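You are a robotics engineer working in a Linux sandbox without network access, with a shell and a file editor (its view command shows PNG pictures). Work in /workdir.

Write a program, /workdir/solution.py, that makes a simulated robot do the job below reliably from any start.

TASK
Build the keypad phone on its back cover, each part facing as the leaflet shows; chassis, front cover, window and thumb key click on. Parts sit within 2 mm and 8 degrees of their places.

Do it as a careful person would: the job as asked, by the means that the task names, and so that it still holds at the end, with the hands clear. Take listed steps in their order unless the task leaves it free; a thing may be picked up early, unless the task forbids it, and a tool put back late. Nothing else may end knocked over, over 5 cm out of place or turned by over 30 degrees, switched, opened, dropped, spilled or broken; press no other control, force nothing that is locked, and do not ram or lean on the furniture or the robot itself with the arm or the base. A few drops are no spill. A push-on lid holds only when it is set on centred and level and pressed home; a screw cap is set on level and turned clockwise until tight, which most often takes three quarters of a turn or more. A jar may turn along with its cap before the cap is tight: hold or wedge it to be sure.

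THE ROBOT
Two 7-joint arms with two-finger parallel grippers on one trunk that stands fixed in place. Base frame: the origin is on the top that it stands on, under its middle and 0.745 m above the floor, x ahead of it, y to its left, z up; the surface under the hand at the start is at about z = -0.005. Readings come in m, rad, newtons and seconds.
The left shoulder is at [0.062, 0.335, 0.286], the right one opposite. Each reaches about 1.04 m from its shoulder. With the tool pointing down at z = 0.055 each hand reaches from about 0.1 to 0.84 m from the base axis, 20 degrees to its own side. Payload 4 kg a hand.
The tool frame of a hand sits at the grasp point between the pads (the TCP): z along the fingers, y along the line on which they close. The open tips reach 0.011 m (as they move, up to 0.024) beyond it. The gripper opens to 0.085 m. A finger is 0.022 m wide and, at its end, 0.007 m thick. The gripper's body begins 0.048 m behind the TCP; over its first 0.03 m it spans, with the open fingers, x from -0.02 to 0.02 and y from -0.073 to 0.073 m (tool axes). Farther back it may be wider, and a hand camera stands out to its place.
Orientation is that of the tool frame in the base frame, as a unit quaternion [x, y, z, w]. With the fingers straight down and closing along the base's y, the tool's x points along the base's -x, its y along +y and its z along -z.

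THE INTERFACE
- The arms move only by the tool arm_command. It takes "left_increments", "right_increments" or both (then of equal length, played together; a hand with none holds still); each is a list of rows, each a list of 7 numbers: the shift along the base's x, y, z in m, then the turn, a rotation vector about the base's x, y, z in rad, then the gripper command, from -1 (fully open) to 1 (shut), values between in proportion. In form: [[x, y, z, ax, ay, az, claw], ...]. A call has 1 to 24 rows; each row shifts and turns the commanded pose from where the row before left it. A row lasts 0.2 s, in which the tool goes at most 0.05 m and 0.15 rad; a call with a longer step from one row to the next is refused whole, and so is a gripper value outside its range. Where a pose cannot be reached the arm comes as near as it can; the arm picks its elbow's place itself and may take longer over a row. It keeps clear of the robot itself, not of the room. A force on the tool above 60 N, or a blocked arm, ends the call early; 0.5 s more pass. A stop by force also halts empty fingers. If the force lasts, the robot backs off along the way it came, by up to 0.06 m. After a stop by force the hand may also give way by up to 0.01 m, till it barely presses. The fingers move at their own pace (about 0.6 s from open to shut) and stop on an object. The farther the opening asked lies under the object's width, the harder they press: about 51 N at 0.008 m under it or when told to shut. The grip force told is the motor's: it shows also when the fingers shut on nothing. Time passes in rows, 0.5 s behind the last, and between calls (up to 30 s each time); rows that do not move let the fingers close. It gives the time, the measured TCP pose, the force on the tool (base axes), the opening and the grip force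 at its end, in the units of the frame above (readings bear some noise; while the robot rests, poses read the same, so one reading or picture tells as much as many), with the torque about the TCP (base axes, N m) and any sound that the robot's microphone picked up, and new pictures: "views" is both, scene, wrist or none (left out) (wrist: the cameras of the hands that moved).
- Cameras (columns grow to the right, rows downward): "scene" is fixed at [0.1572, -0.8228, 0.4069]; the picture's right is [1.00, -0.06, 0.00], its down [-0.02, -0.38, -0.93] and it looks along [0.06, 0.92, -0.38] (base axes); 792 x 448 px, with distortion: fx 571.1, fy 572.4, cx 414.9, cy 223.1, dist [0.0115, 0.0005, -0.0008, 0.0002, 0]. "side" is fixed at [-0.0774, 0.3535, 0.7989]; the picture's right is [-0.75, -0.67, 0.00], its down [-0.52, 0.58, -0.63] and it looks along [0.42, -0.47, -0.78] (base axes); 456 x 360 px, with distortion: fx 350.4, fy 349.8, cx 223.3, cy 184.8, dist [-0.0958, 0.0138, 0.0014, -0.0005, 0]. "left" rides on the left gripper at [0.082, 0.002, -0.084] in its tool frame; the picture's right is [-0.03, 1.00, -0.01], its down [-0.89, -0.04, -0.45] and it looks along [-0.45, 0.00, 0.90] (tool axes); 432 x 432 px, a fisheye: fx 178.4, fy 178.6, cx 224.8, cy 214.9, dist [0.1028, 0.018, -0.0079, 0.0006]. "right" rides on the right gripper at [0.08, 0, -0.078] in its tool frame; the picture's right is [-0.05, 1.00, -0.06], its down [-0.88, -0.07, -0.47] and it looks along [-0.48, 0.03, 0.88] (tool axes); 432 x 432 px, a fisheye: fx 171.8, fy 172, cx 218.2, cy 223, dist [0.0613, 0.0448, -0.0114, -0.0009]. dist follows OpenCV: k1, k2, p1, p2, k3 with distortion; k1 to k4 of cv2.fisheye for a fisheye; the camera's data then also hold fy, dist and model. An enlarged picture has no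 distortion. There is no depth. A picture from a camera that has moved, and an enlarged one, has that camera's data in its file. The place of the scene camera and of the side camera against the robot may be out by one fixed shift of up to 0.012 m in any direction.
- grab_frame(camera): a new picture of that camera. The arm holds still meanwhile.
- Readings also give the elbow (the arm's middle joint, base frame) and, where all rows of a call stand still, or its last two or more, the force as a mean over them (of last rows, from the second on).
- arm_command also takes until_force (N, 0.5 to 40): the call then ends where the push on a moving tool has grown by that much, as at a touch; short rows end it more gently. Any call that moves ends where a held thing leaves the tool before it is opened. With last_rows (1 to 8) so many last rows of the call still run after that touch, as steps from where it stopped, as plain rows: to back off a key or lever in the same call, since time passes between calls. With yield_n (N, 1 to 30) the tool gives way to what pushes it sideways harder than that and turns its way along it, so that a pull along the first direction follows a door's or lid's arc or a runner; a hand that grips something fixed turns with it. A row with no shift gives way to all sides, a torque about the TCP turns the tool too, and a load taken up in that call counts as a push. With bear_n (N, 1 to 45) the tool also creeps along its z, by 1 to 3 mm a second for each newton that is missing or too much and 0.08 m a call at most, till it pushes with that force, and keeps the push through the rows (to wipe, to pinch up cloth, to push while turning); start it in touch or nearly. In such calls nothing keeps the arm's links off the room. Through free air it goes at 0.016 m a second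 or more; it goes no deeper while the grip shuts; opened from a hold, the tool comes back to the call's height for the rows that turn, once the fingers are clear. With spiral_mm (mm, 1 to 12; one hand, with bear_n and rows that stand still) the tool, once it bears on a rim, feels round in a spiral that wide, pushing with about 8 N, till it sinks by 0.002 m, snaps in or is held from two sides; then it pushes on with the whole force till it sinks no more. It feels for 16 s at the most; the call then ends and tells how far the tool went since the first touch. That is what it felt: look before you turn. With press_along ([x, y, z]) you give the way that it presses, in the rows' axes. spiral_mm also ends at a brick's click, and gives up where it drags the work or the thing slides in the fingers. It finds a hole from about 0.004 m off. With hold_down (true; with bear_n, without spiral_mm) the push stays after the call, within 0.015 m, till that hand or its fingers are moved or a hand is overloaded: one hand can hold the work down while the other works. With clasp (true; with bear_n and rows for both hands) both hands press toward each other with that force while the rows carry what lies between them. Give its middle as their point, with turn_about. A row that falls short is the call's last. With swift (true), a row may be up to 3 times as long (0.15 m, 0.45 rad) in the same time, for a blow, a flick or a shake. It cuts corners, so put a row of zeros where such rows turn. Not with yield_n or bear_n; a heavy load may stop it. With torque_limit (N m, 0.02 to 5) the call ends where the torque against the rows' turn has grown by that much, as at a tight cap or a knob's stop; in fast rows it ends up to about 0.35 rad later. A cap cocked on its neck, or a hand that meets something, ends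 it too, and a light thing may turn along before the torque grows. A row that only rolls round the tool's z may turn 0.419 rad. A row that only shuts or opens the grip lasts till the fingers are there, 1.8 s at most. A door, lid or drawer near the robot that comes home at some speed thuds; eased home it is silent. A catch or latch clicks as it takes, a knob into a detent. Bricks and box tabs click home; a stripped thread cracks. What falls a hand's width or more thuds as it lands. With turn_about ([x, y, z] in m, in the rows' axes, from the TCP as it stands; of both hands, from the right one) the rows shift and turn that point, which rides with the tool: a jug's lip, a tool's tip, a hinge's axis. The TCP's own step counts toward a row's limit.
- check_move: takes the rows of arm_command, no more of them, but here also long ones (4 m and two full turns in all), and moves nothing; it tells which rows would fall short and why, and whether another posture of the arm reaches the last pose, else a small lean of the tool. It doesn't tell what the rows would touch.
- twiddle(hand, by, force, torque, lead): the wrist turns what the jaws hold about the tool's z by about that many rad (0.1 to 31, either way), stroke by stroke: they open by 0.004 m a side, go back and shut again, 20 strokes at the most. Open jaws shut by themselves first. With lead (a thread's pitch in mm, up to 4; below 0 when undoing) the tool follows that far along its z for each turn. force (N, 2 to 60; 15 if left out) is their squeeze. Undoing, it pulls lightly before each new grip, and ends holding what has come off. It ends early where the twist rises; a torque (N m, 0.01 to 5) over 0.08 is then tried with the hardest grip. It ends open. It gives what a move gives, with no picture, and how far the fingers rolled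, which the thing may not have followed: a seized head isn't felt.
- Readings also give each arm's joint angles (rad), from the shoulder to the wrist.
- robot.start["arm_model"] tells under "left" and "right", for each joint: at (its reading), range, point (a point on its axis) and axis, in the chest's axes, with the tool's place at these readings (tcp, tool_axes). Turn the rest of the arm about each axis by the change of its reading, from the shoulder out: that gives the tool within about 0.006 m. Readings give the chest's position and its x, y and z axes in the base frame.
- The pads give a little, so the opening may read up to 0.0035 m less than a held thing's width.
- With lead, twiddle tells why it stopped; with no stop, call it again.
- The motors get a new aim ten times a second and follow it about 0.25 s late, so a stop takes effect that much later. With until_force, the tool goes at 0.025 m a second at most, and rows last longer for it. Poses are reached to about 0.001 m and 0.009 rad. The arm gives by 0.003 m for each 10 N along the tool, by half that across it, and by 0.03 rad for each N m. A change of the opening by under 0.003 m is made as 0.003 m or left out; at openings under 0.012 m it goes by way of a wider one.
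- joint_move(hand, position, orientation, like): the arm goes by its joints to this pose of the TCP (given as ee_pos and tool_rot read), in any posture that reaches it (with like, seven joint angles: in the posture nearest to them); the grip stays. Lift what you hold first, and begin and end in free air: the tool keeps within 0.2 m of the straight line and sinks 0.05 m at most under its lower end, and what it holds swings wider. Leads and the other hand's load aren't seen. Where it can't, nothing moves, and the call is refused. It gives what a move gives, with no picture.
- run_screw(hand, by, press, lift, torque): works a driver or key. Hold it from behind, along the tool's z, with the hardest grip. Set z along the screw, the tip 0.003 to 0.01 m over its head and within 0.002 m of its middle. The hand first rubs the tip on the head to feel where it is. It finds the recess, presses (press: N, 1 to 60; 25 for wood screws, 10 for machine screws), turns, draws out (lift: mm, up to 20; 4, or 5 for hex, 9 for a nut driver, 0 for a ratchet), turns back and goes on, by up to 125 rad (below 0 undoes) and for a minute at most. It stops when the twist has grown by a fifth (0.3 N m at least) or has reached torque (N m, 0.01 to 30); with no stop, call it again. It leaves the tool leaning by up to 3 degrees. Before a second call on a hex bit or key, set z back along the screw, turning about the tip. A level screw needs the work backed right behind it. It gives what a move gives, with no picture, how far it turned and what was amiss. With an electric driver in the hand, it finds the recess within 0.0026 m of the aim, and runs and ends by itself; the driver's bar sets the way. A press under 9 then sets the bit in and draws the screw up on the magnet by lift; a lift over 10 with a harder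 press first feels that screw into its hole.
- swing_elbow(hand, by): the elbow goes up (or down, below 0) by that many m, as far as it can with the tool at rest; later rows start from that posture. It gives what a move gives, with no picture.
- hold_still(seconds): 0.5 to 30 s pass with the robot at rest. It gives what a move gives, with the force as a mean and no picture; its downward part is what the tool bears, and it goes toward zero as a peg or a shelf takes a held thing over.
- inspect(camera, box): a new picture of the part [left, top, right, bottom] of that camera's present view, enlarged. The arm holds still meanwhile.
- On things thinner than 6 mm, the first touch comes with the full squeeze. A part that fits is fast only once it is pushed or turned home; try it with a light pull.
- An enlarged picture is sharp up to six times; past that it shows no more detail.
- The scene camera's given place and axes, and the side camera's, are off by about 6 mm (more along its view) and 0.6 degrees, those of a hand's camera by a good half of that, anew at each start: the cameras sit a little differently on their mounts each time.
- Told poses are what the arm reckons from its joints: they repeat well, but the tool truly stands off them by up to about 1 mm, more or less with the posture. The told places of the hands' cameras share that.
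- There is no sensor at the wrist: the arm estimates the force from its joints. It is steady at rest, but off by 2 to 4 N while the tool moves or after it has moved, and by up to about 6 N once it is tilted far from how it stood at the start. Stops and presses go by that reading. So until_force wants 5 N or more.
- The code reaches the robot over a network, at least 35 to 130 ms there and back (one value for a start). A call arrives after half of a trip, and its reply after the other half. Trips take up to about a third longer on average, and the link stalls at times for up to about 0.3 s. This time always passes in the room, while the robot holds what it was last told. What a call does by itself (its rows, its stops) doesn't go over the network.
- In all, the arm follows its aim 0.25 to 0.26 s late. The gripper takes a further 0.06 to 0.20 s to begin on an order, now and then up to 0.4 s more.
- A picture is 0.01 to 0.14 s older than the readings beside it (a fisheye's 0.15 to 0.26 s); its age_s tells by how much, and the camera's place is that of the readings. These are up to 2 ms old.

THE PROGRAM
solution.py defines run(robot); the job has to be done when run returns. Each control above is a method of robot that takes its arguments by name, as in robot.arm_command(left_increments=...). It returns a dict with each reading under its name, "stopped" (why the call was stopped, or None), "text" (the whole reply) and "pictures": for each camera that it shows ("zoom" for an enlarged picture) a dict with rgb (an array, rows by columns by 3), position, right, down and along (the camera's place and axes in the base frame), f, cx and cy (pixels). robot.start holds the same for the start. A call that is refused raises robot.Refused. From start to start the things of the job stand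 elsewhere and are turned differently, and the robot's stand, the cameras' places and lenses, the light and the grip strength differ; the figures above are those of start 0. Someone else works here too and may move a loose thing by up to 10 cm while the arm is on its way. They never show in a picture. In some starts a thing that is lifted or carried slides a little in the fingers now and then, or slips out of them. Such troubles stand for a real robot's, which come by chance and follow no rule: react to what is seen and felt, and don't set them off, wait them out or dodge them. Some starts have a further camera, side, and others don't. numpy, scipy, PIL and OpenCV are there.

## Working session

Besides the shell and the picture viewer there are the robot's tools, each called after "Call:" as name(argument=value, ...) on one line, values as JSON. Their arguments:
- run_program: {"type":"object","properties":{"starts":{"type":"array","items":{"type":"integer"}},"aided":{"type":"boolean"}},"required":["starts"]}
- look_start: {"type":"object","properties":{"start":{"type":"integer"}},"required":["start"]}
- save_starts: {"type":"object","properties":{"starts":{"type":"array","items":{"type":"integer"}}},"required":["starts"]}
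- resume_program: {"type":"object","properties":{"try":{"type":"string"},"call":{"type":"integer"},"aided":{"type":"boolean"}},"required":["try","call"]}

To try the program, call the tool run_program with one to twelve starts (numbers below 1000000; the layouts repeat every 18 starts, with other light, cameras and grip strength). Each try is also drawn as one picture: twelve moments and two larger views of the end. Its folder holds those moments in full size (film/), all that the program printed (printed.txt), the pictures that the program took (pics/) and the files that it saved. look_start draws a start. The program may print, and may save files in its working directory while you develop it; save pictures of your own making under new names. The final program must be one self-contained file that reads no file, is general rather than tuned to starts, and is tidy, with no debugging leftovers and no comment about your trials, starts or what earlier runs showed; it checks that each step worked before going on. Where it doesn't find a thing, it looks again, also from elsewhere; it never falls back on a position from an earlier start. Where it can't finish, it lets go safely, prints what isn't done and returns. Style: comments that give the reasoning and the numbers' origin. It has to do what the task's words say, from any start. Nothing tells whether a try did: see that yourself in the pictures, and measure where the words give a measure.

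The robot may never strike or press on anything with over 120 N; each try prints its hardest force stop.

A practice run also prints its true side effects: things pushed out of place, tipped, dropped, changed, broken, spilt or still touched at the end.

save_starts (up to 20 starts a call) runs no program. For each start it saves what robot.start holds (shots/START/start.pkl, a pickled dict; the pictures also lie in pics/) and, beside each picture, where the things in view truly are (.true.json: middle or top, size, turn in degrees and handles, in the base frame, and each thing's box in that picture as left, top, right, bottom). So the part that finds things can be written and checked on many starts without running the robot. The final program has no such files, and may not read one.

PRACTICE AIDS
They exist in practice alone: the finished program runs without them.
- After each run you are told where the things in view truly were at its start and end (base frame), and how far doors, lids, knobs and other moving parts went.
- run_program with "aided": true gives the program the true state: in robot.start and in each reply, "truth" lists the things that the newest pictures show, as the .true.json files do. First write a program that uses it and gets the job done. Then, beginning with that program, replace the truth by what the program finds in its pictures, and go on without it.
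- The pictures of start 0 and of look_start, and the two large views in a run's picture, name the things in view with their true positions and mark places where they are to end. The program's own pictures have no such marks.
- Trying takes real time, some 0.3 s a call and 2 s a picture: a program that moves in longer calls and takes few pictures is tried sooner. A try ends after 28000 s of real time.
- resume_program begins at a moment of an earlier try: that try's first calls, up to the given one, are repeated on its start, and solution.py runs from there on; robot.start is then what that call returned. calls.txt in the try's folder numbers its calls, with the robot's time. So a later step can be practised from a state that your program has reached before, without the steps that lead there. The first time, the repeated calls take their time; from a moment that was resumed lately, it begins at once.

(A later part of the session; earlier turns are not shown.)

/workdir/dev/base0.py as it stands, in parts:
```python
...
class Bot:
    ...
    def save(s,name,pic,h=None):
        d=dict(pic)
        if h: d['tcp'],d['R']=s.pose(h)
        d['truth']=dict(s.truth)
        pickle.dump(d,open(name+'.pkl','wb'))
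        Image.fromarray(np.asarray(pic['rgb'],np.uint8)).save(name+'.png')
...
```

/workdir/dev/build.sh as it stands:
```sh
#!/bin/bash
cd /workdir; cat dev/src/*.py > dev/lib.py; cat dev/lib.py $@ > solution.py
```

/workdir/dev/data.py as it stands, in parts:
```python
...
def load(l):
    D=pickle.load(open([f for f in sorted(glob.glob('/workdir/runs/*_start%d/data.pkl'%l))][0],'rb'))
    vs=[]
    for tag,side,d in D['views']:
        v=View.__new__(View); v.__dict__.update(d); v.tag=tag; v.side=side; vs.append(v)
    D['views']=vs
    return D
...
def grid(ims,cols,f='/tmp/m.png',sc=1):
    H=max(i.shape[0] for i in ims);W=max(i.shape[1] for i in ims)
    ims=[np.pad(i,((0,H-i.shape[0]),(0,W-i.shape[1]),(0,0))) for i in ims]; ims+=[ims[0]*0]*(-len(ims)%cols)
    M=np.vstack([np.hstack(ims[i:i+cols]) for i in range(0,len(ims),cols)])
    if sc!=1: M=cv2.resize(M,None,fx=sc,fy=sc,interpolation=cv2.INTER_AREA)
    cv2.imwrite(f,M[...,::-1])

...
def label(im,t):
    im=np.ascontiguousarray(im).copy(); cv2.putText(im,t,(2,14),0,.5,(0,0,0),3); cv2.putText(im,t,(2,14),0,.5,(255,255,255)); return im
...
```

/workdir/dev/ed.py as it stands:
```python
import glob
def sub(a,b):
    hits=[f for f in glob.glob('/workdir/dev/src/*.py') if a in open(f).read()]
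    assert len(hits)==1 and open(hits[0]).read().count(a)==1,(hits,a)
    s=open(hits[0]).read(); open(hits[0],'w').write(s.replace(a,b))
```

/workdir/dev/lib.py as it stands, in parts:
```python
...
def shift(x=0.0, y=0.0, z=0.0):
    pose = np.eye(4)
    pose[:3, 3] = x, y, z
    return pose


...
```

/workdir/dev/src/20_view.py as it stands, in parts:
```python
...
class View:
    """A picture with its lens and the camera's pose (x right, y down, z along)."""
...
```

View /tmp/m.png

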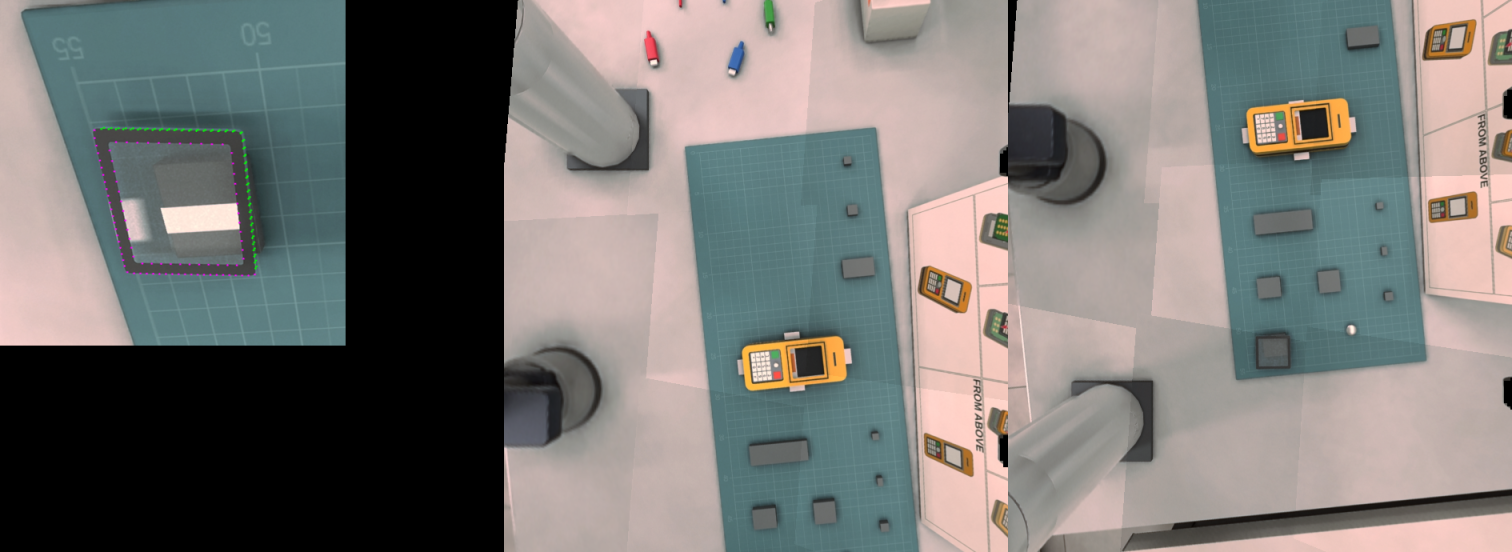

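```bash
cd /workdir && cat > dev/_e.py <<'E'
from ed import sub
sub("(0, 180, 255), (0, 180 * gain, 255))","(0, 220, 255), (0, min(220 * gain, 255), 255))")
E
dev/py dev/_e.py && dev/build.sh dev/debug.py; ls shots/57 shots/57/pics; df -h /workdir | tail -1; du -sh runs
```

```text
shots/57:
pics
start.pkl

shots/57/pics:
000_left.json
000_left.png
000_left.true.json
000_right.json
000_right.png
000_right.true.json
000_scene.json
000_scene.png
000_scene.true.json
000_side.json
000_side.png
000_side.true.json
/dev/vda        252G  5.2G   76G   7% /
3.6G	runs
```

Call:
save_starts(starts=[100,101,102,103,104,105,106,107,108,109,110,111,112,113,114,115,116,117,118,119])

```text
shots/100: start.pkl, pics/000_scene.true.json, pics/000_right.true.json, pics/000_left.true.json, pics/000_side.true.json
shots/101: start.pkl, pics/000_scene.true.json, pics/000_right.true.json, pics/000_left.true.json, pics/000_side.true.json
shots/102: start.pkl, pics/000_scene.true.json, pics/000_right.true.json, pics/000_left.true.json, pics/000_side.true.json
shots/103: start.pkl, pics/000_scene.true.json, pics/000_right.true.json, pics/000_left.true.json, pics/000_side.true.json
shots/104: start.pkl, pics/000_scene.true.json, pics/000_right.true.json, pics/000_left.true.json, pics/000_side.true.json
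shots/105: start.pkl, pics/000_scene.true.json, pics/000_right.true.json, pics/000_left.true.json, pics/000_side.true.json
shots/106: start.pkl, pics/000_scene.true.json, pics/000_right.true.json, pics/000_left.true.json, pics/000_side.true.json
shots/107: start.pkl, pics/000_scene.true.json, pics/000_right.true.json, pics/000_left.true.json, pics/000_side.true.json
shots/108: start.pkl, pics/000_scene.true.json, pics/000_right.true.json, pics/000_left.true.json, pics/000_side.true.json
shots/109: start.pkl, pics/000_scene.true.json, pics/000_right.true.json, pics/000_left.true.json, pics/000_side.true.json
shots/110: start.pkl, pics/000_scene.true.json, pics/000_right.true.json, pics/000_left.true.json, pics/000_side.true.json
shots/111: start.pkl, pics/000_scene.true.json, pics/000_right.true.json, pics/000_left.true.json, pics/000_side.true.json
shots/112: start.pkl, pics/000_scene.true.json, pics/000_right.true.json, pics/000_left.true.json, pics/000_side.true.json
shots/113: start.pkl, pics/000_scene.true.json, pics/000_right.true.json, pics/000_left.true.json, pics/000_side.true.json
shots/114: start.pkl, pics/000_scene.true.json, pics/000_right.true.json, pics/000_left.true.json, pics/000_side.true.json
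shots/115: start.pkl, pics/000_scene.true.json, pics/000_right.true.json, pics/000_left.true.json, pics/000_side.true.json
shots/116: start.pkl, pics/000_scene.true.json, pics/000_right.true.json, pics/000_left.true.json, pics/000_side.true.json
shots/117: start.pkl, pics/000_scene.true.json, pics/000_right.true.json, pics/000_left.true.json, pics/000_side.true.json
shots/118: start.pkl, pics/000_scene.true.json, pics/000_right.true.json, pics/000_left.true.json, pics/000_side.true.json
shots/119: start.pkl, pics/000_scene.true.json, pics/000_right.true.json, pics/000_left.true.json, pics/000_side.true.json
```

Call:
save_starts(starts=[120,121,122,123,124,125,126,127,128,129,130,131,132,133,134,135,136,137,138,139])

```text
shots/120: start.pkl, pics/000_scene.true.json, pics/000_right.true.json, pics/000_left.true.json, pics/000_side.true.json
shots/121: start.pkl, pics/000_scene.true.json, pics/000_right.true.json, pics/000_left.true.json, pics/000_side.true.json
shots/122: start.pkl, pics/000_scene.true.json, pics/000_right.true.json, pics/000_left.true.json, pics/000_side.true.json
shots/123: start.pkl, pics/000_scene.true.json, pics/000_right.true.json, pics/000_left.true.json, pics/000_side.true.json
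shots/124: start.pkl, pics/000_scene.true.json, pics/000_right.true.json, pics/000_left.true.json, pics/000_side.true.json
shots/125: start.pkl, pics/000_scene.true.json, pics/000_right.true.json, pics/000_left.true.json, pics/000_side.true.json
shots/126: start.pkl, pics/000_scene.true.json, pics/000_right.true.json, pics/000_left.true.json, pics/000_side.true.json
shots/127: start.pkl, pics/000_scene.true.json, pics/000_right.true.json, pics/000_left.true.json, pics/000_side.true.json
shots/128: start.pkl, pics/000_scene.true.json, pics/000_right.true.json, pics/000_left.true.json, pics/000_side.true.json
shots/129: start.pkl, pics/000_scene.true.json, pics/000_right.true.json, pics/000_left.true.json, pics/000_side.true.json
shots/130: start.pkl, pics/000_scene.true.json, pics/000_right.true.json, pics/000_left.true.json, pics/000_side.true.json
shots/131: start.pkl, pics/000_scene.true.json, pics/000_right.true.json, pics/000_left.true.json, pics/000_side.true.json
shots/132: start.pkl, pics/000_scene.true.json, pics/000_right.true.json, pics/000_left.true.json, pics/000_side.true.json
shots/133: start.pkl, pics/000_scene.true.json, pics/000_right.true.json, pics/000_left.true.json, pics/000_side.true.json
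shots/134: start.pkl, pics/000_scene.true.json, pics/000_right.true.json, pics/000_left.true.json, pics/000_side.true.json
shots/135: start.pkl, pics/000_scene.true.json, pics/000_right.true.json, pics/000_left.true.json, pics/000_side.true.json
shots/136: start.pkl, pics/000_scene.true.json, pics/000_right.true.json, pics/000_left.true.json, pics/000_side.true.json
shots/137: start.pkl, pics/000_scene.true.json, pics/000_right.true.json, pics/000_left.true.json, pics/000_side.true.json
shots/138: start.pkl, pics/000_scene.true.json, pics/000_right.true.json, pics/000_left.true.json, pics/000_side.true.json
shots/139: start.pkl, pics/000_scene.true.json, pics/000_right.true.json, pics/000_left.true.json, pics/000_side.true.json
```

Call:
save_starts(starts=[140,141,142,143,144,145,146,147,148,149,150,151,152,153,154,155,156,157,158,159])

```text
shots/140: start.pkl, pics/000_scene.true.json, pics/000_right.true.json, pics/000_left.true.json, pics/000_side.true.json
shots/141: start.pkl, pics/000_scene.true.json, pics/000_right.true.json, pics/000_left.true.json, pics/000_side.true.json
shots/142: start.pkl, pics/000_scene.true.json, pics/000_right.true.json, pics/000_left.true.json, pics/000_side.true.json
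shots/143: start.pkl, pics/000_scene.true.json, pics/000_right.true.json, pics/000_left.true.json, pics/000_side.true.json
shots/144: start.pkl, pics/000_scene.true.json, pics/000_right.true.json, pics/000_left.true.json, pics/000_side.true.json
shots/145: start.pkl, pics/000_scene.true.json, pics/000_right.true.json, pics/000_left.true.json, pics/000_side.true.json
shots/146: start.pkl, pics/000_scene.true.json, pics/000_right.true.json, pics/000_left.true.json, pics/000_side.true.json
shots/147: start.pkl, pics/000_scene.true.json, pics/000_right.true.json, pics/000_left.true.json, pics/000_side.true.json
shots/148: start.pkl, pics/000_scene.true.json, pics/000_right.true.json, pics/000_left.true.json, pics/000_side.true.json
shots/149: start.pkl, pics/000_scene.true.json, pics/000_right.true.json, pics/000_left.true.json, pics/000_side.true.json
shots/150: start.pkl, pics/000_scene.true.json, pics/000_right.true.json, pics/000_left.true.json, pics/000_side.true.json
shots/151: start.pkl, pics/000_scene.true.json, pics/000_right.true.json, pics/000_left.true.json, pics/000_side.true.json
shots/152: start.pkl, pics/000_scene.true.json, pics/000_right.true.json, pics/000_left.true.json, pics/000_side.true.json
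shots/153: start.pkl, pics/000_scene.true.json, pics/000_right.true.json, pics/000_left.true.json, pics/000_side.true.json
shots/154: start.pkl, pics/000_scene.true.json, pics/000_right.true.json, pics/000_left.true.json, pics/000_side.true.json
shots/155: start.pkl, pics/000_scene.true.json, pics/000_right.true.json, pics/000_left.true.json, pics/000_side.true.json
shots/156: start.pkl, pics/000_scene.true.json, pics/000_right.true.json, pics/000_left.true.json, pics/000_side.true.json
shots/157: start.pkl, pics/000_scene.true.json, pics/000_right.true.json, pics/000_left.true.json, pics/000_side.true.json
shots/158: start.pkl, pics/000_scene.true.json, pics/000_right.true.json, pics/000_left.true.json, pics/000_side.true.json
shots/159: start.pkl, pics/000_scene.true.json, pics/000_right.true.json, pics/000_left.true.json, pics/000_side.true.json
```

Call:
save_starts(starts=[160,161,162,163,164,165,166,167,168,169,170,171,172,173,174,175,176,177,178,179])

```text
shots/160: start.pkl, pics/000_scene.true.json, pics/000_right.true.json, pics/000_left.true.json, pics/000_side.true.json
shots/161: start.pkl, pics/000_scene.true.json, pics/000_right.true.json, pics/000_left.true.json, pics/000_side.true.json
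shots/162: start.pkl, pics/000_scene.true.json, pics/000_right.true.json, pics/000_left.true.json, pics/000_side.true.json
shots/163: start.pkl, pics/000_scene.true.json, pics/000_right.true.json, pics/000_left.true.json, pics/000_side.true.json
shots/164: start.pkl, pics/000_scene.true.json, pics/000_right.true.json, pics/000_left.true.json, pics/000_side.true.json
shots/165: start.pkl, pics/000_scene.true.json, pics/000_right.true.json, pics/000_left.true.json, pics/000_side.true.json
shots/166: start.pkl, pics/000_scene.true.json, pics/000_right.true.json, pics/000_left.true.json, pics/000_side.true.json
shots/167: start.pkl, pics/000_scene.true.json, pics/000_right.true.json, pics/000_left.true.json, pics/000_side.true.json
shots/168: start.pkl, pics/000_scene.true.json, pics/000_right.true.json, pics/000_left.true.json, pics/000_side.true.json
shots/169: start.pkl, pics/000_scene.true.json, pics/000_right.true.json, pics/000_left.true.json, pics/000_side.true.json
shots/170: start.pkl, pics/000_scene.true.json, pics/000_right.true.json, pics/000_left.true.json, pics/000_side.true.json
shots/171: start.pkl, pics/000_scene.true.json, pics/000_right.true.json, pics/000_left.true.json, pics/000_side.true.json
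shots/172: start.pkl, pics/000_scene.true.json, pics/000_right.true.json, pics/000_left.true.json, pics/000_side.true.json
shots/173: start.pkl, pics/000_scene.true.json, pics/000_right.true.json, pics/000_left.true.json, pics/000_side.true.json
shots/174: start.pkl, pics/000_scene.true.json, pics/000_right.true.json, pics/000_left.true.json, pics/000_side.true.json
shots/175: start.pkl, pics/000_scene.true.json, pics/000_right.true.json, pics/000_left.true.json, pics/000_side.true.json
shots/176: start.pkl, pics/000_scene.true.json, pics/000_right.true.json, pics/000_left.true.json, pics/000_side.true.json
shots/177: start.pkl, pics/000_scene.true.json, pics/000_right.true.json, pics/000_left.true.json, pics/000_side.true.json
shots/178: start.pkl, pics/000_scene.true.json, pics/000_right.true.json, pics/000_left.true.json, pics/000_side.true.json
shots/179: start.pkl, pics/000_scene.true.json, pics/000_right.true.json, pics/000_left.true.json, pics/000_side.true.json
```

```bash
cd /workdir && cat > dev/extreme.py <<'E'
from data import *
import json
rows=[]
for d in sorted(glob.glob('/workdir/shots/*/start.pkl'),key=lambda f:int(f.split('/')[-2])):
    s=int(d.split('/')[-2]); S=pickle.load(open(d,'rb'))
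    for side in('right','left'):
        v=View(S['pictures'][side]); T=shift(*1000*np.array(S[side+'_ee_pos'])); T[:3,:3]=Rotation.from_quat(S[side+'_tool_rot']).as_matrix()
        strip=[(4.1,y,11) for y in np.arange(12,33,.5)]
        im=v.rgb.astype(np.float32); g=im.mean(2); inner=(slice(60,372),slice(60,372))
        px=im[inner].reshape(-1,3); hue=np.log((px+5)/(px[:,1:2]+5))[:,[0,2]]; grey=(np.abs(hue).max(1)<.3)&(px.max(1)<245)&(px.min(1)>60)
        lap=cv2.Laplacian(g,cv2.CV_32F)[inner]; noise=np.median(np.abs(lap))
        gr=lambda k:np.percentile(np.hypot(*np.gradient(cv2.GaussianBlur(g,(0,0),k) if k else g))[inner],99.5)
        rows.append((s,side[0]=='l',np.median(g[inner]),np.percentile(g[inner],3),*np.median(hue[grey],0),noise,gr(0)/gr(2)))
R=np.array(rows); np.save('/tmp/ext.npy',R)
for k,n in enumerate('bright dark3 red blue noise sharp'.split(),2):
    o=np.argsort(R[:,k]); f=lambda I:' '.join('%d%s:%.2f'%(R[i,0],'rl'[int(R[i,1])],R[i,k]) for i in I); print(n,f(o[:5]),'| %.2f |'%np.median(R[:,k]),f(o[-5:]))
E
dev/py dev/extreme.py
```

```text
bright 159l:94.33 179l:102.67 174l:107.33 44l:109.00 103l:110.33 | 141.17 | 145r:178.67 143r:180.00 115r:181.67 102r:198.67 120r:208.00
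dark3 159l:15.00 179l:17.67 136r:17.67 143l:18.00 142r:18.67 | 25.33 | 122r:35.67 127r:36.67 167l:39.33 27l:40.33 120r:43.67
red 177l:-0.14 20l:-0.10 4l:-0.10 110r:-0.09 118l:-0.09 | 0.00 | 12l:0.10 113l:0.10 111l:0.11 20r:0.12 40l:0.16
blue 129r:-0.18 25l:-0.15 46l:-0.14 123l:-0.14 124r:-0.13 | -0.03 | 27l:0.06 107l:0.06 51l:0.07 56l:0.08 118l:0.08
noise 129r:1.67 108l:1.67 109l:2.00 39r:2.00 132l:2.00 | 3.67 | 149r:6.33 154r:6.33 171l:6.33 120l:6.33 102l:6.67
sharp 128l:1.80 105r:1.80 7r:1.82 41l:1.82 170r:1.82 | 2.56 | 19l:3.55 10r:3.61 31l:3.63 54l:3.65 28l:3.81
```

```bash
cd /workdir && dev/py - <<'E'
import sys; sys.path.insert(0,'/workdir/dev')
from data import *
L=[(159,'left'),(179,'left'),(120,'right'),(102,'right'),(177,'left'),(129,'right'),(118,'left'),(128,'left')]
grid([label(cv2.imread('/workdir/shots/%d/pics/000_%s.png'%k)[...,::-1],str(k)) for k in L],4,sc=.8)
E
```

```text
(no output)
```

View /tmp/m.png

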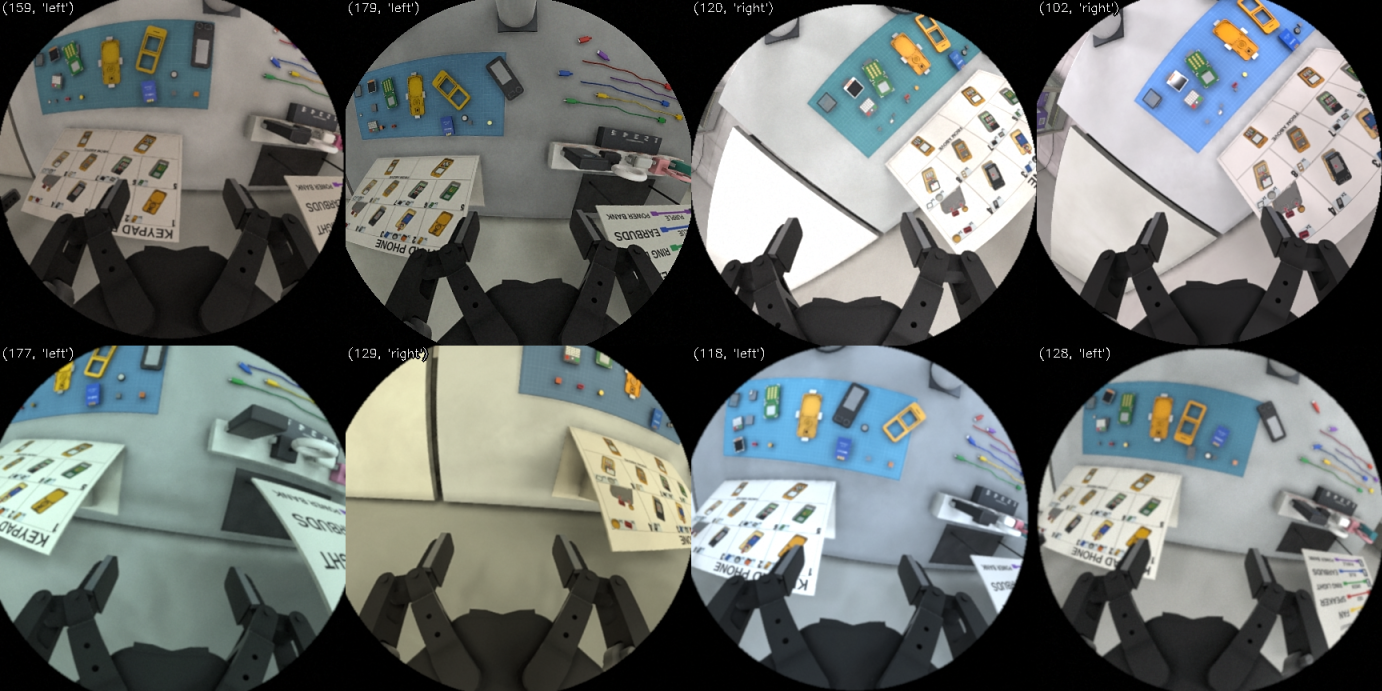

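Call:
run_program(starts=[159,179,120,102,177,129,118,128])

```text
start 159: the program ran to its end; ended at 726 s after 589 calls; force stops 0; side effects: none; picture: runs/034_start159/film.png
truly, at the start (base frame, m): phone battery middle [0.32, 0.138, 0.014], turned -86.0 degrees; loudspeaker middle [0.279, 0.205, 0.007], turned -85.0 degrees; camera module middle [0.33, 0.263, 0.014], turned -93.0 degrees; buzzer motor middle [0.313, -0.069, 0.014], turned -93.0 degrees; earpiece middle [0.31, -0.123, 0.014], turned -93.0 degrees; main board middle [0.198, -0.081, 0.013], turned -75.0 degrees; screen module middle [0.167, -0.148, 0.013], turned -84.0 degrees; keypad middle [0.252, -0.152, 0.015], turned -109.0 degrees; chassis middle [0.203, 0.279, 0.01], turned 84.0 degrees; front cover middle [0.213, 0.148, 0.009], turned 70.0 degrees; screen window middle [0.165, -0.215, 0.012], turned -103.0 degrees; thumb key middle [0.304, -0.21, 0.006], turned -26.0 degrees; keypad phone leaflet middle [0.516, 0.018, 0.126], turned -97.0 degrees; back cover middle [0.231, 0.035, 0.007], turned -93.0 degrees; green round plug middle [0.266, 0.476, 0.005], turned 177.0 degrees
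truly, at the end (base frame, m): phone battery middle [0.207, 0.037, 0.009], turned -93.0 degrees; loudspeaker middle [0.251, 0.034, 0.009], turned -88.0 degrees; camera module middle [0.275, 0.032, 0.009], turned -93.0 degrees; buzzer motor middle [0.278, 0.045, 0.019], turned 168.0 degrees; earpiece middle [0.277, 0.023, 0.019], turned -93.0 degrees; main board middle [0.222, 0.035, 0.018], turned -93.0 degrees; screen module middle [0.246, 0.034, 0.021], turned -93.0 degrees; keypad middle [0.198, 0.036, 0.023], turned -93.0 degrees; chassis middle [0.231, 0.035, 0.015], turned -93.0 degrees; front cover middle [0.231, 0.035, 0.021], turned -93.0 degrees; screen window middle [0.246, 0.034, 0.026], turned -94.0 degrees; thumb key middle [0.209, 0.036, 0.027], turned -30.0 degrees
earpiece: stopped in row 4 (right hand): the held thing left the tool; the commanded pose is now the measured one
The phone is built.

start 179: the program ran to its end; ended at 768 s after 593 calls; force stops 0; side effects: none; picture: runs/034_start179/film.png
truly, at the start (base frame, m): phone battery middle [0.354, 0.13, 0.01], turned -86.0 degrees; loudspeaker middle [0.337, 0.181, 0.003], turned -91.0 degrees; camera module middle [0.331, -0.118, 0.01], turned -94.0 degrees; buzzer motor middle [0.354, 0.253, 0.01], turned -94.0 degrees; earpiece middle [0.334, -0.066, 0.01], turned -82.0 degrees; main board middle [0.233, -0.059, 0.009], turned -83.0 degrees; screen module middle [0.195, -0.13, 0.009], turned -92.0 degrees; keypad middle [0.323, -0.16, 0.01], turned -89.0 degrees; chassis middle [0.24, 0.298, 0.006], turned -57.0 degrees; front cover middle [0.258, 0.15, 0.005], turned 132.0 degrees; screen window middle [0.194, -0.203, 0.008], turned -96.0 degrees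; thumb key middle [0.273, -0.221, 0.002], turned 103.0 degrees; keypad phone leaflet middle [0.535, 0.007, 0.125], turned -92.0 degrees; back cover middle [0.256, 0.035, 0.004], turned -94.0 degrees; green round plug middle [0.295, 0.476, 0.002], turned 176.0 degrees; blue small plug middle [0.223, 0.457, 0.0], turned -179.0 degrees
truly, at the end (base frame, m): phone battery middle [0.232, 0.036, 0.005], turned -94.0 degrees; loudspeaker middle [0.275, 0.034, 0.005], turned -127.0 degrees; camera module middle [0.298, 0.032, 0.005], turned -94.0 degrees; earpiece middle [0.3, 0.023, 0.014], turned -94.0 degrees; main board middle [0.248, 0.035, 0.014], turned -94.0 degrees; screen module middle [0.27, 0.033, 0.016], turned -94.0 degrees; keypad middle [0.225, 0.037, 0.019], turned -94.0 degrees; chassis middle [0.256, 0.035, 0.011], turned -94.0 degrees; front cover middle [0.256, 0.035, 0.017], turned -94.0 degrees; screen window middle [0.27, 0.034, 0.022], turned -94.0 degrees; thumb key middle [0.236, 0.036, 0.023], turned 99.0 degrees
The phone is built.

start 120: the program ran to its end; ended at 900 s after 657 calls; force stops 0; side effects: none; picture: runs/034_start120/film.png
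truly, at the start (base frame, m): phone battery middle [0.173, 0.164, 0.005], turned -44.0 degrees; loudspeaker middle [0.138, 0.197, -0.002], turned -33.0 degrees; camera module middle [0.074, 0.252, 0.005], turned -46.0 degrees; buzzer motor middle [0.272, 0.035, -0.002], turned -60.0 degrees; earpiece middle [0.298, 0.007, -0.002], turned -46.0 degrees; main board middle [0.254, -0.073, 0.004], turned -59.0 degrees; screen module middle [0.277, -0.138, 0.003], turned -43.0 degrees; keypad middle [0.329, -0.102, 0.006], turned -46.0 degrees; chassis middle [0.029, 0.183, 0.001], turned -35.0 degrees; front cover middle [0.1, 0.087, 0.0], turned -52.0 degrees; screen window middle [0.312, -0.212, 0.003], turned -48.0 degrees; thumb key middle [0.368, -0.035, -0.003], turned 70.0 degrees; keypad phone leaflet middle [0.409, 0.177, 0.132], turned -44.0 degrees; back cover middle [0.176, 0.019, -0.002], turned -46.0 degrees
truly, at the end (base frame, m): phone battery middle [0.159, 0.002, 0.0], turned -46.0 degrees; loudspeaker middle [0.192, 0.033, 0.0], turned 11.0 degrees; camera module middle [0.209, 0.05, 0.0], turned -46.0 degrees; buzzer motor middle [0.202, 0.061, 0.01], turned 31.0 degrees; earpiece middle [0.217, 0.045, 0.01], turned -46.0 degrees; main board middle [0.17, 0.013, 0.009], turned -46.0 degrees; screen module middle [0.187, 0.03, 0.012], turned -46.0 degrees; keypad middle [0.152, -0.004, 0.014], turned -46.0 degrees; chassis middle [0.177, 0.019, 0.007], turned -46.0 degrees; front cover middle [0.177, 0.019, 0.012], turned -46.0 degrees; screen window middle [0.188, 0.03, 0.018], turned -45.0 degrees; thumb key middle [0.16, 0.004, 0.019], turned 115.0 degrees
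camera: the right arm finds no way to grip it
camera: it has slid in the fingers
window: stopped in row 3 (right hand): the held thing left the tool; the commanded pose is now the measured one
The phone is built.

start 102: the program ran to its end; ended at 1698 s after 1012 calls; force stops 0; side effects: none; picture: runs/034_start102/film.png
truly, at the start (base frame, m): phone battery middle [0.173, 0.164, 0.005], turned -44.0 degrees; loudspeaker middle [0.138, 0.197, -0.002], turned -33.0 degrees; camera module middle [0.074, 0.252, 0.005], turned -46.0 degrees; buzzer motor middle [0.272, 0.035, -0.002], turned -60.0 degrees; earpiece middle [0.298, 0.007, -0.002], turned -46.0 degrees; main board middle [0.254, -0.073, 0.004], turned -59.0 degrees; screen module middle [0.277, -0.138, 0.003], turned -43.0 degrees; keypad middle [0.329, -0.102, 0.006], turned -46.0 degrees; chassis middle [0.029, 0.183, 0.001], turned -35.0 degrees; front cover middle [0.1, 0.087, 0.0], turned -52.0 degrees; screen window middle [0.312, -0.212, 0.003], turned -48.0 degrees; thumb key middle [0.368, -0.035, -0.003], turned 70.0 degrees; keypad phone leaflet middle [0.409, 0.177, 0.132], turned -44.0 degrees; back cover middle [0.176, 0.019, -0.002], turned -46.0 degrees
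truly, at the end (base frame, m): phone battery middle [0.173, 0.164, 0.005], turned -44.0 degrees; loudspeaker middle [0.138, 0.197, -0.002], turned -33.0 degrees; camera module middle [0.224, 0.04, 0.003], turned 11.0 degrees; buzzer motor middle [0.272, 0.035, -0.002], turned -60.0 degrees; earpiece middle [0.298, 0.007, -0.002], turned -46.0 degrees; main board middle [0.254, -0.073, 0.004], turned -59.0 degrees; screen module middle [0.277, -0.138, 0.003], turned -43.0 degrees; keypad middle [0.329, -0.102, 0.006], turned -46.0 degrees; chassis middle [0.031, 0.187, 0.001], turned -34.0 degrees; front cover middle [0.1, 0.087, 0.0], turned -52.0 degrees; screen window middle [0.312, -0.212, 0.003], turned -48.0 degrees; thumb key middle [0.368, -0.035, -0.003], turned 70.0 degrees
camera: the right arm finds no way to grip it
camera: the right arm finds no way to grip it
camera: the right arm finds no way to grip it
camera: stopped in row 17 (left hand): the arm was blocked (arm near the robot's body); the commanded pose is now the measured one
camera: stopped in row 8 (left hand): the arm was blocked (arm near the robot's body); the commanded pose is now the measured one
camera: stopped in row 19 (left hand): the arm was blocked (upper arm on something outside); the commanded pose is now the measured one
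camera: stopped in row 4 (left hand): the arm was blocked (upper arm on something outside); the commanded pose is now the measured one
camera: stopped in row 11 (left hand): the arm was blocked (upper arm on something outside); the commanded pose is now the measured one
camera: stopped in row 4 (left hand): the arm was blocked; the commanded pose is now the measured one
camera: the fingers closed to 8.8 mm instead of 12.2
camera: stopped in row 15 (left hand): the arm was blocked (upper arm on something outside); the commanded pose is now the measured one
camera: it has been moved
camera: the left arm finds no way to grip it
camera: the left arm finds no way to grip it
camera: it has slid in the fingers
while setting it aside: stopped in row 15 (right hand): the held thing left the tool; the commanded pose is now the measured one
camera: it has been moved
Not fitted: camera, speaker, battery, chassis, earpiece, buzzer, board, keypad, screen, front cover, window, thumb key

start 177: the program ran to its end; ended at 755 s after 562 calls; force stops 0; side effects: none; picture: runs/034_start177/film.png
truly, at the start (base frame, m): phone battery middle [0.32, 0.138, 0.014], turned -86.0 degrees; loudspeaker middle [0.279, 0.205, 0.007], turned -85.0 degrees; camera module middle [0.33, 0.263, 0.014], turned -93.0 degrees; buzzer motor middle [0.313, -0.069, 0.014], turned -93.0 degrees; earpiece middle [0.31, -0.123, 0.014], turned -93.0 degrees; main board middle [0.198, -0.081, 0.013], turned -75.0 degrees; screen module middle [0.167, -0.148, 0.013], turned -84.0 degrees; keypad middle [0.252, -0.152, 0.015], turned -109.0 degrees; chassis middle [0.203, 0.279, 0.01], turned 84.0 degrees; front cover middle [0.213, 0.148, 0.009], turned 70.0 degrees;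 screen window middle [0.165, -0.215, 0.012], turned -103.0 degrees; thumb key middle [0.304, -0.21, 0.006], turned -26.0 degrees; keypad phone leaflet middle [0.516, 0.018, 0.126], turned -97.0 degrees; wiring chart middle [0.57, 0.678, 0.237], turned -93.0 degrees; back cover middle [0.231, 0.035, 0.007], turned -93.0 degrees; green round plug middle [0.266, 0.476, 0.005], turned 177.0 degrees
truly, at the end (base frame, m): phone battery middle [0.207, 0.036, 0.009], turned -93.0 degrees; loudspeaker middle [0.251, 0.033, 0.009], turned -89.0 degrees; camera module middle [0.274, 0.032, 0.009], turned -93.0 degrees; buzzer motor middle [0.278, 0.045, 0.019], turned -7.0 degrees; earpiece middle [0.277, 0.023, 0.019], turned -93.0 degrees; main board middle [0.222, 0.035, 0.018], turned -93.0 degrees; screen module middle [0.246, 0.034, 0.021], turned -93.0 degrees; keypad middle [0.199, 0.037, 0.023], turned -93.0 degrees; chassis middle [0.231, 0.034, 0.015], turned -93.0 degrees; front cover middle [0.231, 0.034, 0.021], turned -93.0 degrees; screen window middle [0.246, 0.034, 0.026], turned -93.0 degrees; thumb key middle [0.21, 0.036, 0.027], turned -28.0 degrees
The phone is built.

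start 129: the program ran to its end; ended at 3517 s after 2452 calls; force stops 0; side effects: none; picture: runs/034_start129/film.png
truly, at the start (base frame, m): phone battery middle [0.329, 0.052, 0.013], turned -92.0 degrees; loudspeaker middle [0.322, 0.14, 0.006], turned -100.0 degrees; camera module middle [0.309, -0.259, 0.013], turned -93.0 degrees; buzzer motor middle [0.314, -0.15, 0.013], turned -93.0 degrees; earpiece middle [0.312, -0.205, 0.013], turned -93.0 degrees; main board middle [0.2, -0.146, 0.012], turned -95.0 degrees; screen module middle [0.166, -0.242, 0.011], turned -92.0 degrees; keypad middle [0.241, -0.231, 0.014], turned -93.0 degrees; chassis middle [0.204, 0.112, 0.009], turned -114.0 degrees; front cover middle [0.205, 0.221, 0.008], turned 41.0 degrees; screen window middle [0.162, -0.306, 0.011], turned -103.0 degrees; thumb key middle [0.331, 0.183, 0.012], turned -93.0 degrees; keypad phone leaflet middle [0.52, -0.02, 0.13], turned -95.0 degrees; back cover middle [0.232, -0.046, 0.006], turned -93.0 degrees; blue small plug middle [0.224, 0.346, 0.003], turned 170.0 degrees; green round plug middle [0.266, 0.395, 0.004], turned 177.0 degrees
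truly, at the end (base frame, m): phone battery middle [0.329, 0.052, 0.013], turned -92.0 degrees; loudspeaker middle [0.252, -0.047, 0.008], turned -41.0 degrees; camera module middle [0.276, -0.049, 0.008], turned -93.0 degrees; buzzer motor middle [0.314, -0.15, 0.013], turned -93.0 degrees; earpiece middle [0.312, -0.205, 0.013], turned -93.0 degrees; main board middle [0.2, -0.146, 0.012], turned -95.0 degrees; screen module middle [0.166, -0.242, 0.011], turned -92.0 degrees; keypad middle [0.241, -0.231, 0.014], turned -93.0 degrees; chassis middle [0.204, 0.112, 0.009], turned -114.0 degrees; front cover middle [0.205, 0.221, 0.008], turned 41.0 degrees; screen window middle [0.162, -0.306, 0.011], turned -103.0 degrees; thumb key middle [0.331, 0.183, 0.012], turned -93.0 degrees
battery: it is not to be seen
battery: it is not to be seen
battery: it is not to be seen
battery: it is not to be seen
battery: it is not to be seen
battery: it is not to be seen
battery: it is not to be seen
battery: it is not to be seen
battery: it is not to be seen
battery: it is not to be seen
battery: it is not to be seen
battery: it is not to be seen
battery: it is not to be seen
battery: the fingers closed to 32.8 mm instead of 35.9
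battery: the left arm finds no way to look from
battery: it has been moved
Not fitted: battery, chassis, earpiece, buzzer, board, keypad, screen, front cover, window, thumb key

start 118: the program ran to its end; ended at 753 s after 623 calls; force stops 0; side effects: none; picture: runs/034_start118/film.png
truly, at the start (base frame, m): phone battery middle [0.325, 0.071, 0.01], turned -98.0 degrees; loudspeaker middle [0.266, 0.12, 0.002], turned -71.0 degrees; camera module middle [0.351, 0.198, 0.009], turned -96.0 degrees; buzzer motor middle [0.321, -0.134, 0.009], turned -95.0 degrees; earpiece middle [0.316, -0.189, 0.009], turned -95.0 degrees; main board middle [0.2, -0.138, 0.009], turned -88.0 degrees; screen module middle [0.314, -0.248, 0.008], turned -79.0 degrees; keypad middle [0.25, -0.258, 0.004], turned -83.0 degrees; chassis middle [0.209, 0.078, 0.006], turned -112.0 degrees; front cover middle [0.234, 0.222, 0.004], turned 47.0 degrees; screen window middle [0.177, -0.275, 0.007], turned -103.0 degrees; thumb key middle [0.164, -0.211, 0.008], turned -93.0 degrees; keypad phone leaflet middle [0.509, -0.134, 0.118], turned -88.0 degrees; back cover middle [0.242, -0.028, 0.003], turned -95.0 degrees; green round plug middle [0.29, 0.413, 0.001], turned 175.0 degrees
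truly, at the end (base frame, m): phone battery middle [0.217, -0.026, 0.005], turned -95.0 degrees; loudspeaker middle [0.261, -0.03, 0.004], turned -79.0 degrees; camera module middle [0.285, -0.032, 0.005], turned -95.0 degrees; buzzer motor middle [0.289, -0.019, 0.014], turned -22.0 degrees; earpiece middle [0.287, -0.041, 0.014], turned -95.0 degrees; main board middle [0.233, -0.027, 0.014], turned -95.0 degrees; screen module middle [0.256, -0.03, 0.016], turned -95.0 degrees; keypad middle [0.209, -0.025, 0.019], turned -95.0 degrees; chassis middle [0.242, -0.028, 0.011], turned -95.0 degrees; front cover middle [0.242, -0.028, 0.016], turned -95.0 degrees; screen window middle [0.256, -0.029, 0.022], turned -94.0 degrees; thumb key middle [0.22, -0.026, 0.023], turned -98.0 degrees
keypad: the fingers stand on something
The phone is built.

start 128: the program ran to its end; ended at 682 s after 551 calls; force stops 0; side effects: none; picture: runs/034_start128/film.png
truly, at the start (base frame, m): phone battery middle [0.322, 0.18, 0.003], turned -111.0 degrees; loudspeaker middle [0.379, 0.153, 0.003], turned -97.0 degrees; camera module middle [0.388, 0.23, 0.01], turned -96.0 degrees; buzzer motor middle [0.355, -0.092, 0.009], turned -96.0 degrees; earpiece middle [0.35, -0.145, 0.009], turned -96.0 degrees; main board middle [0.249, -0.093, 0.009], turned -98.0 degrees; screen module middle [0.203, -0.157, 0.008], turned -118.0 degrees; keypad middle [0.289, -0.18, 0.011], turned -93.0 degrees; chassis middle [0.254, 0.319, 0.004], turned 127.0 degrees; front cover middle [0.294, 0.095, 0.005], turned -108.0 degrees; screen window middle [0.211, -0.227, 0.007], turned -101.0 degrees; thumb key middle [0.256, -0.215, 0.002], turned -24.0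 degrees; keypad phone leaflet middle [0.521, -0.13, 0.125], turned -95.0 degrees; back cover middle [0.281, 0.013, 0.003], turned -96.0 degrees
truly, at the end (base frame, m): phone battery middle [0.257, 0.016, 0.005], turned -97.0 degrees; loudspeaker middle [0.3, 0.01, 0.005], turned -165.0 degrees; buzzer motor middle [0.327, 0.02, 0.014], turned -16.0 degrees; earpiece middle [0.324, -0.001, 0.014], turned -97.0 degrees; main board middle [0.273, 0.014, 0.014], turned -97.0 degrees; screen module middle [0.295, 0.011, 0.016], turned -97.0 degrees; keypad middle [0.25, 0.017, 0.018], turned -97.0 degrees; chassis middle [0.281, 0.013, 0.011], turned -97.0 degrees; front cover middle [0.281, 0.013, 0.016], turned -97.0 degrees; screen window middle [0.295, 0.011, 0.022], turned -97.0 degrees; thumb key middle [0.26, 0.015, 0.023], turned -31.0 degrees
The phone is built.
```

```bash
cd /workdir && python3 dev/summ.py 030 | cut -c1-150 | head -120
```

```text
(no output)
```

```bash
cd /workdir; python3 dev/summ.py 034_start1[1257][0789] | grep -v "battery : " | cut -c1-150 | head -60; head -20 runs/034_start129/log.txt; grep -n "battery" runs/034_start129/log.txt | head -24
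```

```text
### 034_start118
   : gains right [1.01 1.03 0.96]
   : gains left [1.06 1.03 0.91]
  keypad : TROUBLE keypad the fingers stand on something @352
  window : held 0.32 [ 0.2 0.1 0 0 0 0 ] slid 0.46 2.5 [-1.3 0 -0.8 0 -2.8 0 ]
  window : lower [0.17 0.43 3.81] behind 4.5 [-1.4 4. 13.5] gap 39.5 @525
  window : off window 0.50 [-1.9 0.4 1.6 0.6 0.7 0.5] [2.14 2.07]
  window : no way x 2
  thumb key : look thumb key [343.36 138.14 3.03] 0.18 [343.6 139.1 2. 0 0 0. ] #83
  snaps 4 == end t=958 @620
### 034_start120
   : gains right [0.98 1.01 1.01]
   : gains left [0.98 0.99 1.03]
  camera : TROUBLE camera the right arm finds no way to grip it @106
  camera : no way x 17
  camera : grasp 10.4 seat room 4 hold [ 8.58 0 26.84] yaw,lean [134.34 30. ]
  camera : there 0.84 [ 0.3 -1.2 0 0 0 0.1] #4
  camera : held 0.09 [-0.1 -0.2 0 0 0 0 ] slid 0.76 2.9 [ 1.5 -0.1 2.2 0 2. 0 ]
  camera : TROUBLE camera it has slid in the fingers @146
  camera : aside [241.51 -5.9 22.4 ] 104.25972747745715 [ 0.79 0.68 0.17 2.42 -1.83 0.6 -0.17]
  camera : lower [-0.51 -0.1 2.6 ] behind 3.2 [-3.9 -1.1 7.2] gap 12.0 @152
  camera : no way x 17
  front cover : look front cover [100.61 87. -0.8 ] 0.40 [ 99.6 87.1 -4.7 0.1 -0.1 -52.3] #
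  window : !! None stopped in row 3 (right hand): the held thing left the tool; the commanded pose is now the measured on
  window : TROUBLE window stopped in row 3 (right hand): the held thing left the tool; the 
  snaps 4 == end t=1053 @654
### 034_start128
   : gains right [1.04 1.01 0.95]
   : gains left [1.07 1. 0.94]
  snaps 4 == end t=878 @548
### 034_start129
   : gains right [0.92 1. 1.08]
   : gains left [0.99 1. 1.01]
  snaps 0 == end t=3587 @2449
### 034_start159
   : gains right [0.99 1.01 1.01]
   : gains left [0.97 1. 1.03]
  earpiece : !! None stopped in row 4 (right hand): the held thing left the tool; the commanded pose is now the measured on
  earpiece : TROUBLE earpiece stopped in row 4 (right hand): the held thing left the tool; th
  thumb key : look thumb key [327.22 202.27 8.27] 0.11 [327.5 203.5 6.2 0 0 0 ] #80
  snaps 4 == end t=893 @586
### 034_start177
   : gains right [1.06 0.97 0.97]
   : gains left [1.09 0.96 0.96]
  thumb key : !! pop None [210.2 34.2 49.3] [-1.8 1.4 12.1]
  snaps 5 == end t=937 @559
### 034_start179
   : gains right [1.01 0.97 1.02]
   : gains left [1.05 0.98 0.97]
  keypad : grasp 6.2 aside room 4 hold [0 0 22.49] yaw,lean [-88.63 17.21]
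  keypad : aside [210.01 200.21 23.31] -92.10001229492963 [ 1.58 0.92 0.52 1.47 -0.53 0.9 0.64]
  thumb key : lower [ 0.72 -0.31 -1.57] behind 3.9 [-1.4 0.7 7.9] gap 11.5 @580
  snaps 4 == end t=940 @590
ARM right
gains right [0.92 1.   1.08]
cover right [ 4.8  0.7  3.3 -0.1  0.   0. ] [231.4 -46.6   3.4  -0.   -0.  -92.8] 0.9964 [0.72 0.77 0.72 0.7  0.77 0.45 0.86 0.59] 0.5526669663219317 0.22270470345396265
mat [-103.41 -288.44  124.69  269.06]
  spot chassis 0.62 [204. 109.] 0.39 [172. 123.] 0.17 [269.  76.]
  spot front cover 0.30 [204. 219.] 0.14 [201. 173.] 0.12 [233. 185.]
  spot board 0.52 [ 200. -147.] 0.11 [ 227. -127.] 0.11 [ 222. -175.]
  spot battery 0.20 [229. -96.] 0.20 [ 204. -101.] 0.15 [187. -94.]
  spot window 0.47 [ 162. -307.] 0.14 [ 98. 298.] 0.13 [ 162. -242.]
  spot keypad 0.21 [ 240. -232.] 0.03 [198. 231.]
  spot screen 0.38 [ 165. -246.] 0.11 [  98. -293.] 0.11 [ 105. -361.]
  spot speaker 0.47 [321. 136.] 0.31 [327. 120.] 0.26 [-6. 56.]
  spot camera 0.57 [ 309. -261.] 0.07 [196. 136.] 0.07 [194.  92.]
  spot earpiece 0.35 [ 312. -206.] 0.14 [155. 422.] 0.06 [ 249. -243.]
  spot buzzer 0.45 [ 314. -154.] 0.26 [330. 182.] 0.20 [249. 182.]
  spot thumb key 0.44 [327. 123.] 0.42 [330. 182.] 0.11 [ 431. -116.]
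ARM left
gains left [0.99 1.   1.01]
cover left [ 3.1  2.1 -3.6 -0.3  0.4  0.1] [231.6 -46.1   2.7   0.   -0.  -92.8] 0.9959 [0.71 0.69 0.68 0.7  0.83 0.66 0.88 0.69] 0.6738983605127744 0.2634297691993904
== camera t=204 @75
8:  spot battery 0.20 [229. -96.] 0.20 [ 204. -101.] 0.15 [187. -94.]
47:== battery t=302 @154
48: look battery [229.13 -96.45   6.69] 0.22 [227.1 -99.    4.6   1.8  -5.   -2. ] #14
53:  spot battery 0.21 [228. -97.] 0.18 [185. -94.] 0.17 [208. -92.]
60: look battery [184.63 -94.38   6.69] 0.35 [ 128.1 -125.6   12.6   13.5  -11.4   85.9] #15
61: look battery [ 128.13 -126.64   16.24] 0.28 [ 135.9 -157.2    6.   -20.7   -2.1  175.7] #16
62: look battery [ 135.   -157.29    9.61] 0.23 [ 172.7 -108.3    4.8   -0.     0.   175.8] #17
63: look battery [207.65 -92.47   6.69] 0.21 [215.4 -95.2   6.2  -1.3  -4.7  -2.7] #18
65: look battery [224.71 197.34   6.69] 0.41 [168.8 198.2  -2.6   0.   -0.   40.4] #19
66: look battery [168.78 198.24   1.12] 0.23 [ 198.2  162.1    3.1    0.     0.  -114.3] #20
67: look battery [198.23 162.08   6.79] 0.14 [226.  195.9   6.7  -0.   -0.  130.7] #21
72:  spot battery 0.21 [229. -99.] 0.17 [202. -95.] 0.16 [182. -96.]
79: look battery [228.57 -98.81   6.69] 0.23 [ 227.7 -100.4    2.6   -0.     0.    -3. ] #22
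80: look battery [201.78 -94.55   6.69] 0.18 [ 228.4 -101.2   -1.3    0.    -0.    -2.8] #23
81: look battery [ 228.36 -101.25    2.47] 0.22 [ 229.1 -101.    -1.1    0.1   -2.6   -2.7] #24
82: look battery [181.6  -95.95   6.69] 0.14 [176.5 -93.8   7.6  -1.8  -1.8  -3.3] #25
83: look battery [ 227.67 -100.44    6.69] 0.22 [226.8 -99.4   5.5   1.8  -4.1  -2.2] #26
84:TROUBLE battery it is not to be seen @280
85:== battery t=495 @280
86: look battery [188.87 238.41   6.69] 0.30 [155.1 204.1  -1.4 -18.9  -0.4 175.9] #27
87: look battery [154.28 204.13   2.2 ] 0.14 [155.3 209.3   6.4   0.    0.   40.6] #28
92:  spot battery 0.18 [220. -97.] 0.17 [204. -96.] 0.17 [182. -95.]
100: look battery [223.81 196.83   6.69] 0.12 [226.9 194.2   5.8  -0.   -0.   40.7] #29
101: look battery [203.89 -95.72   6.69] 0.16 [206.5 -94.7   5.9  -0.   -0.   -3.4] #30
```

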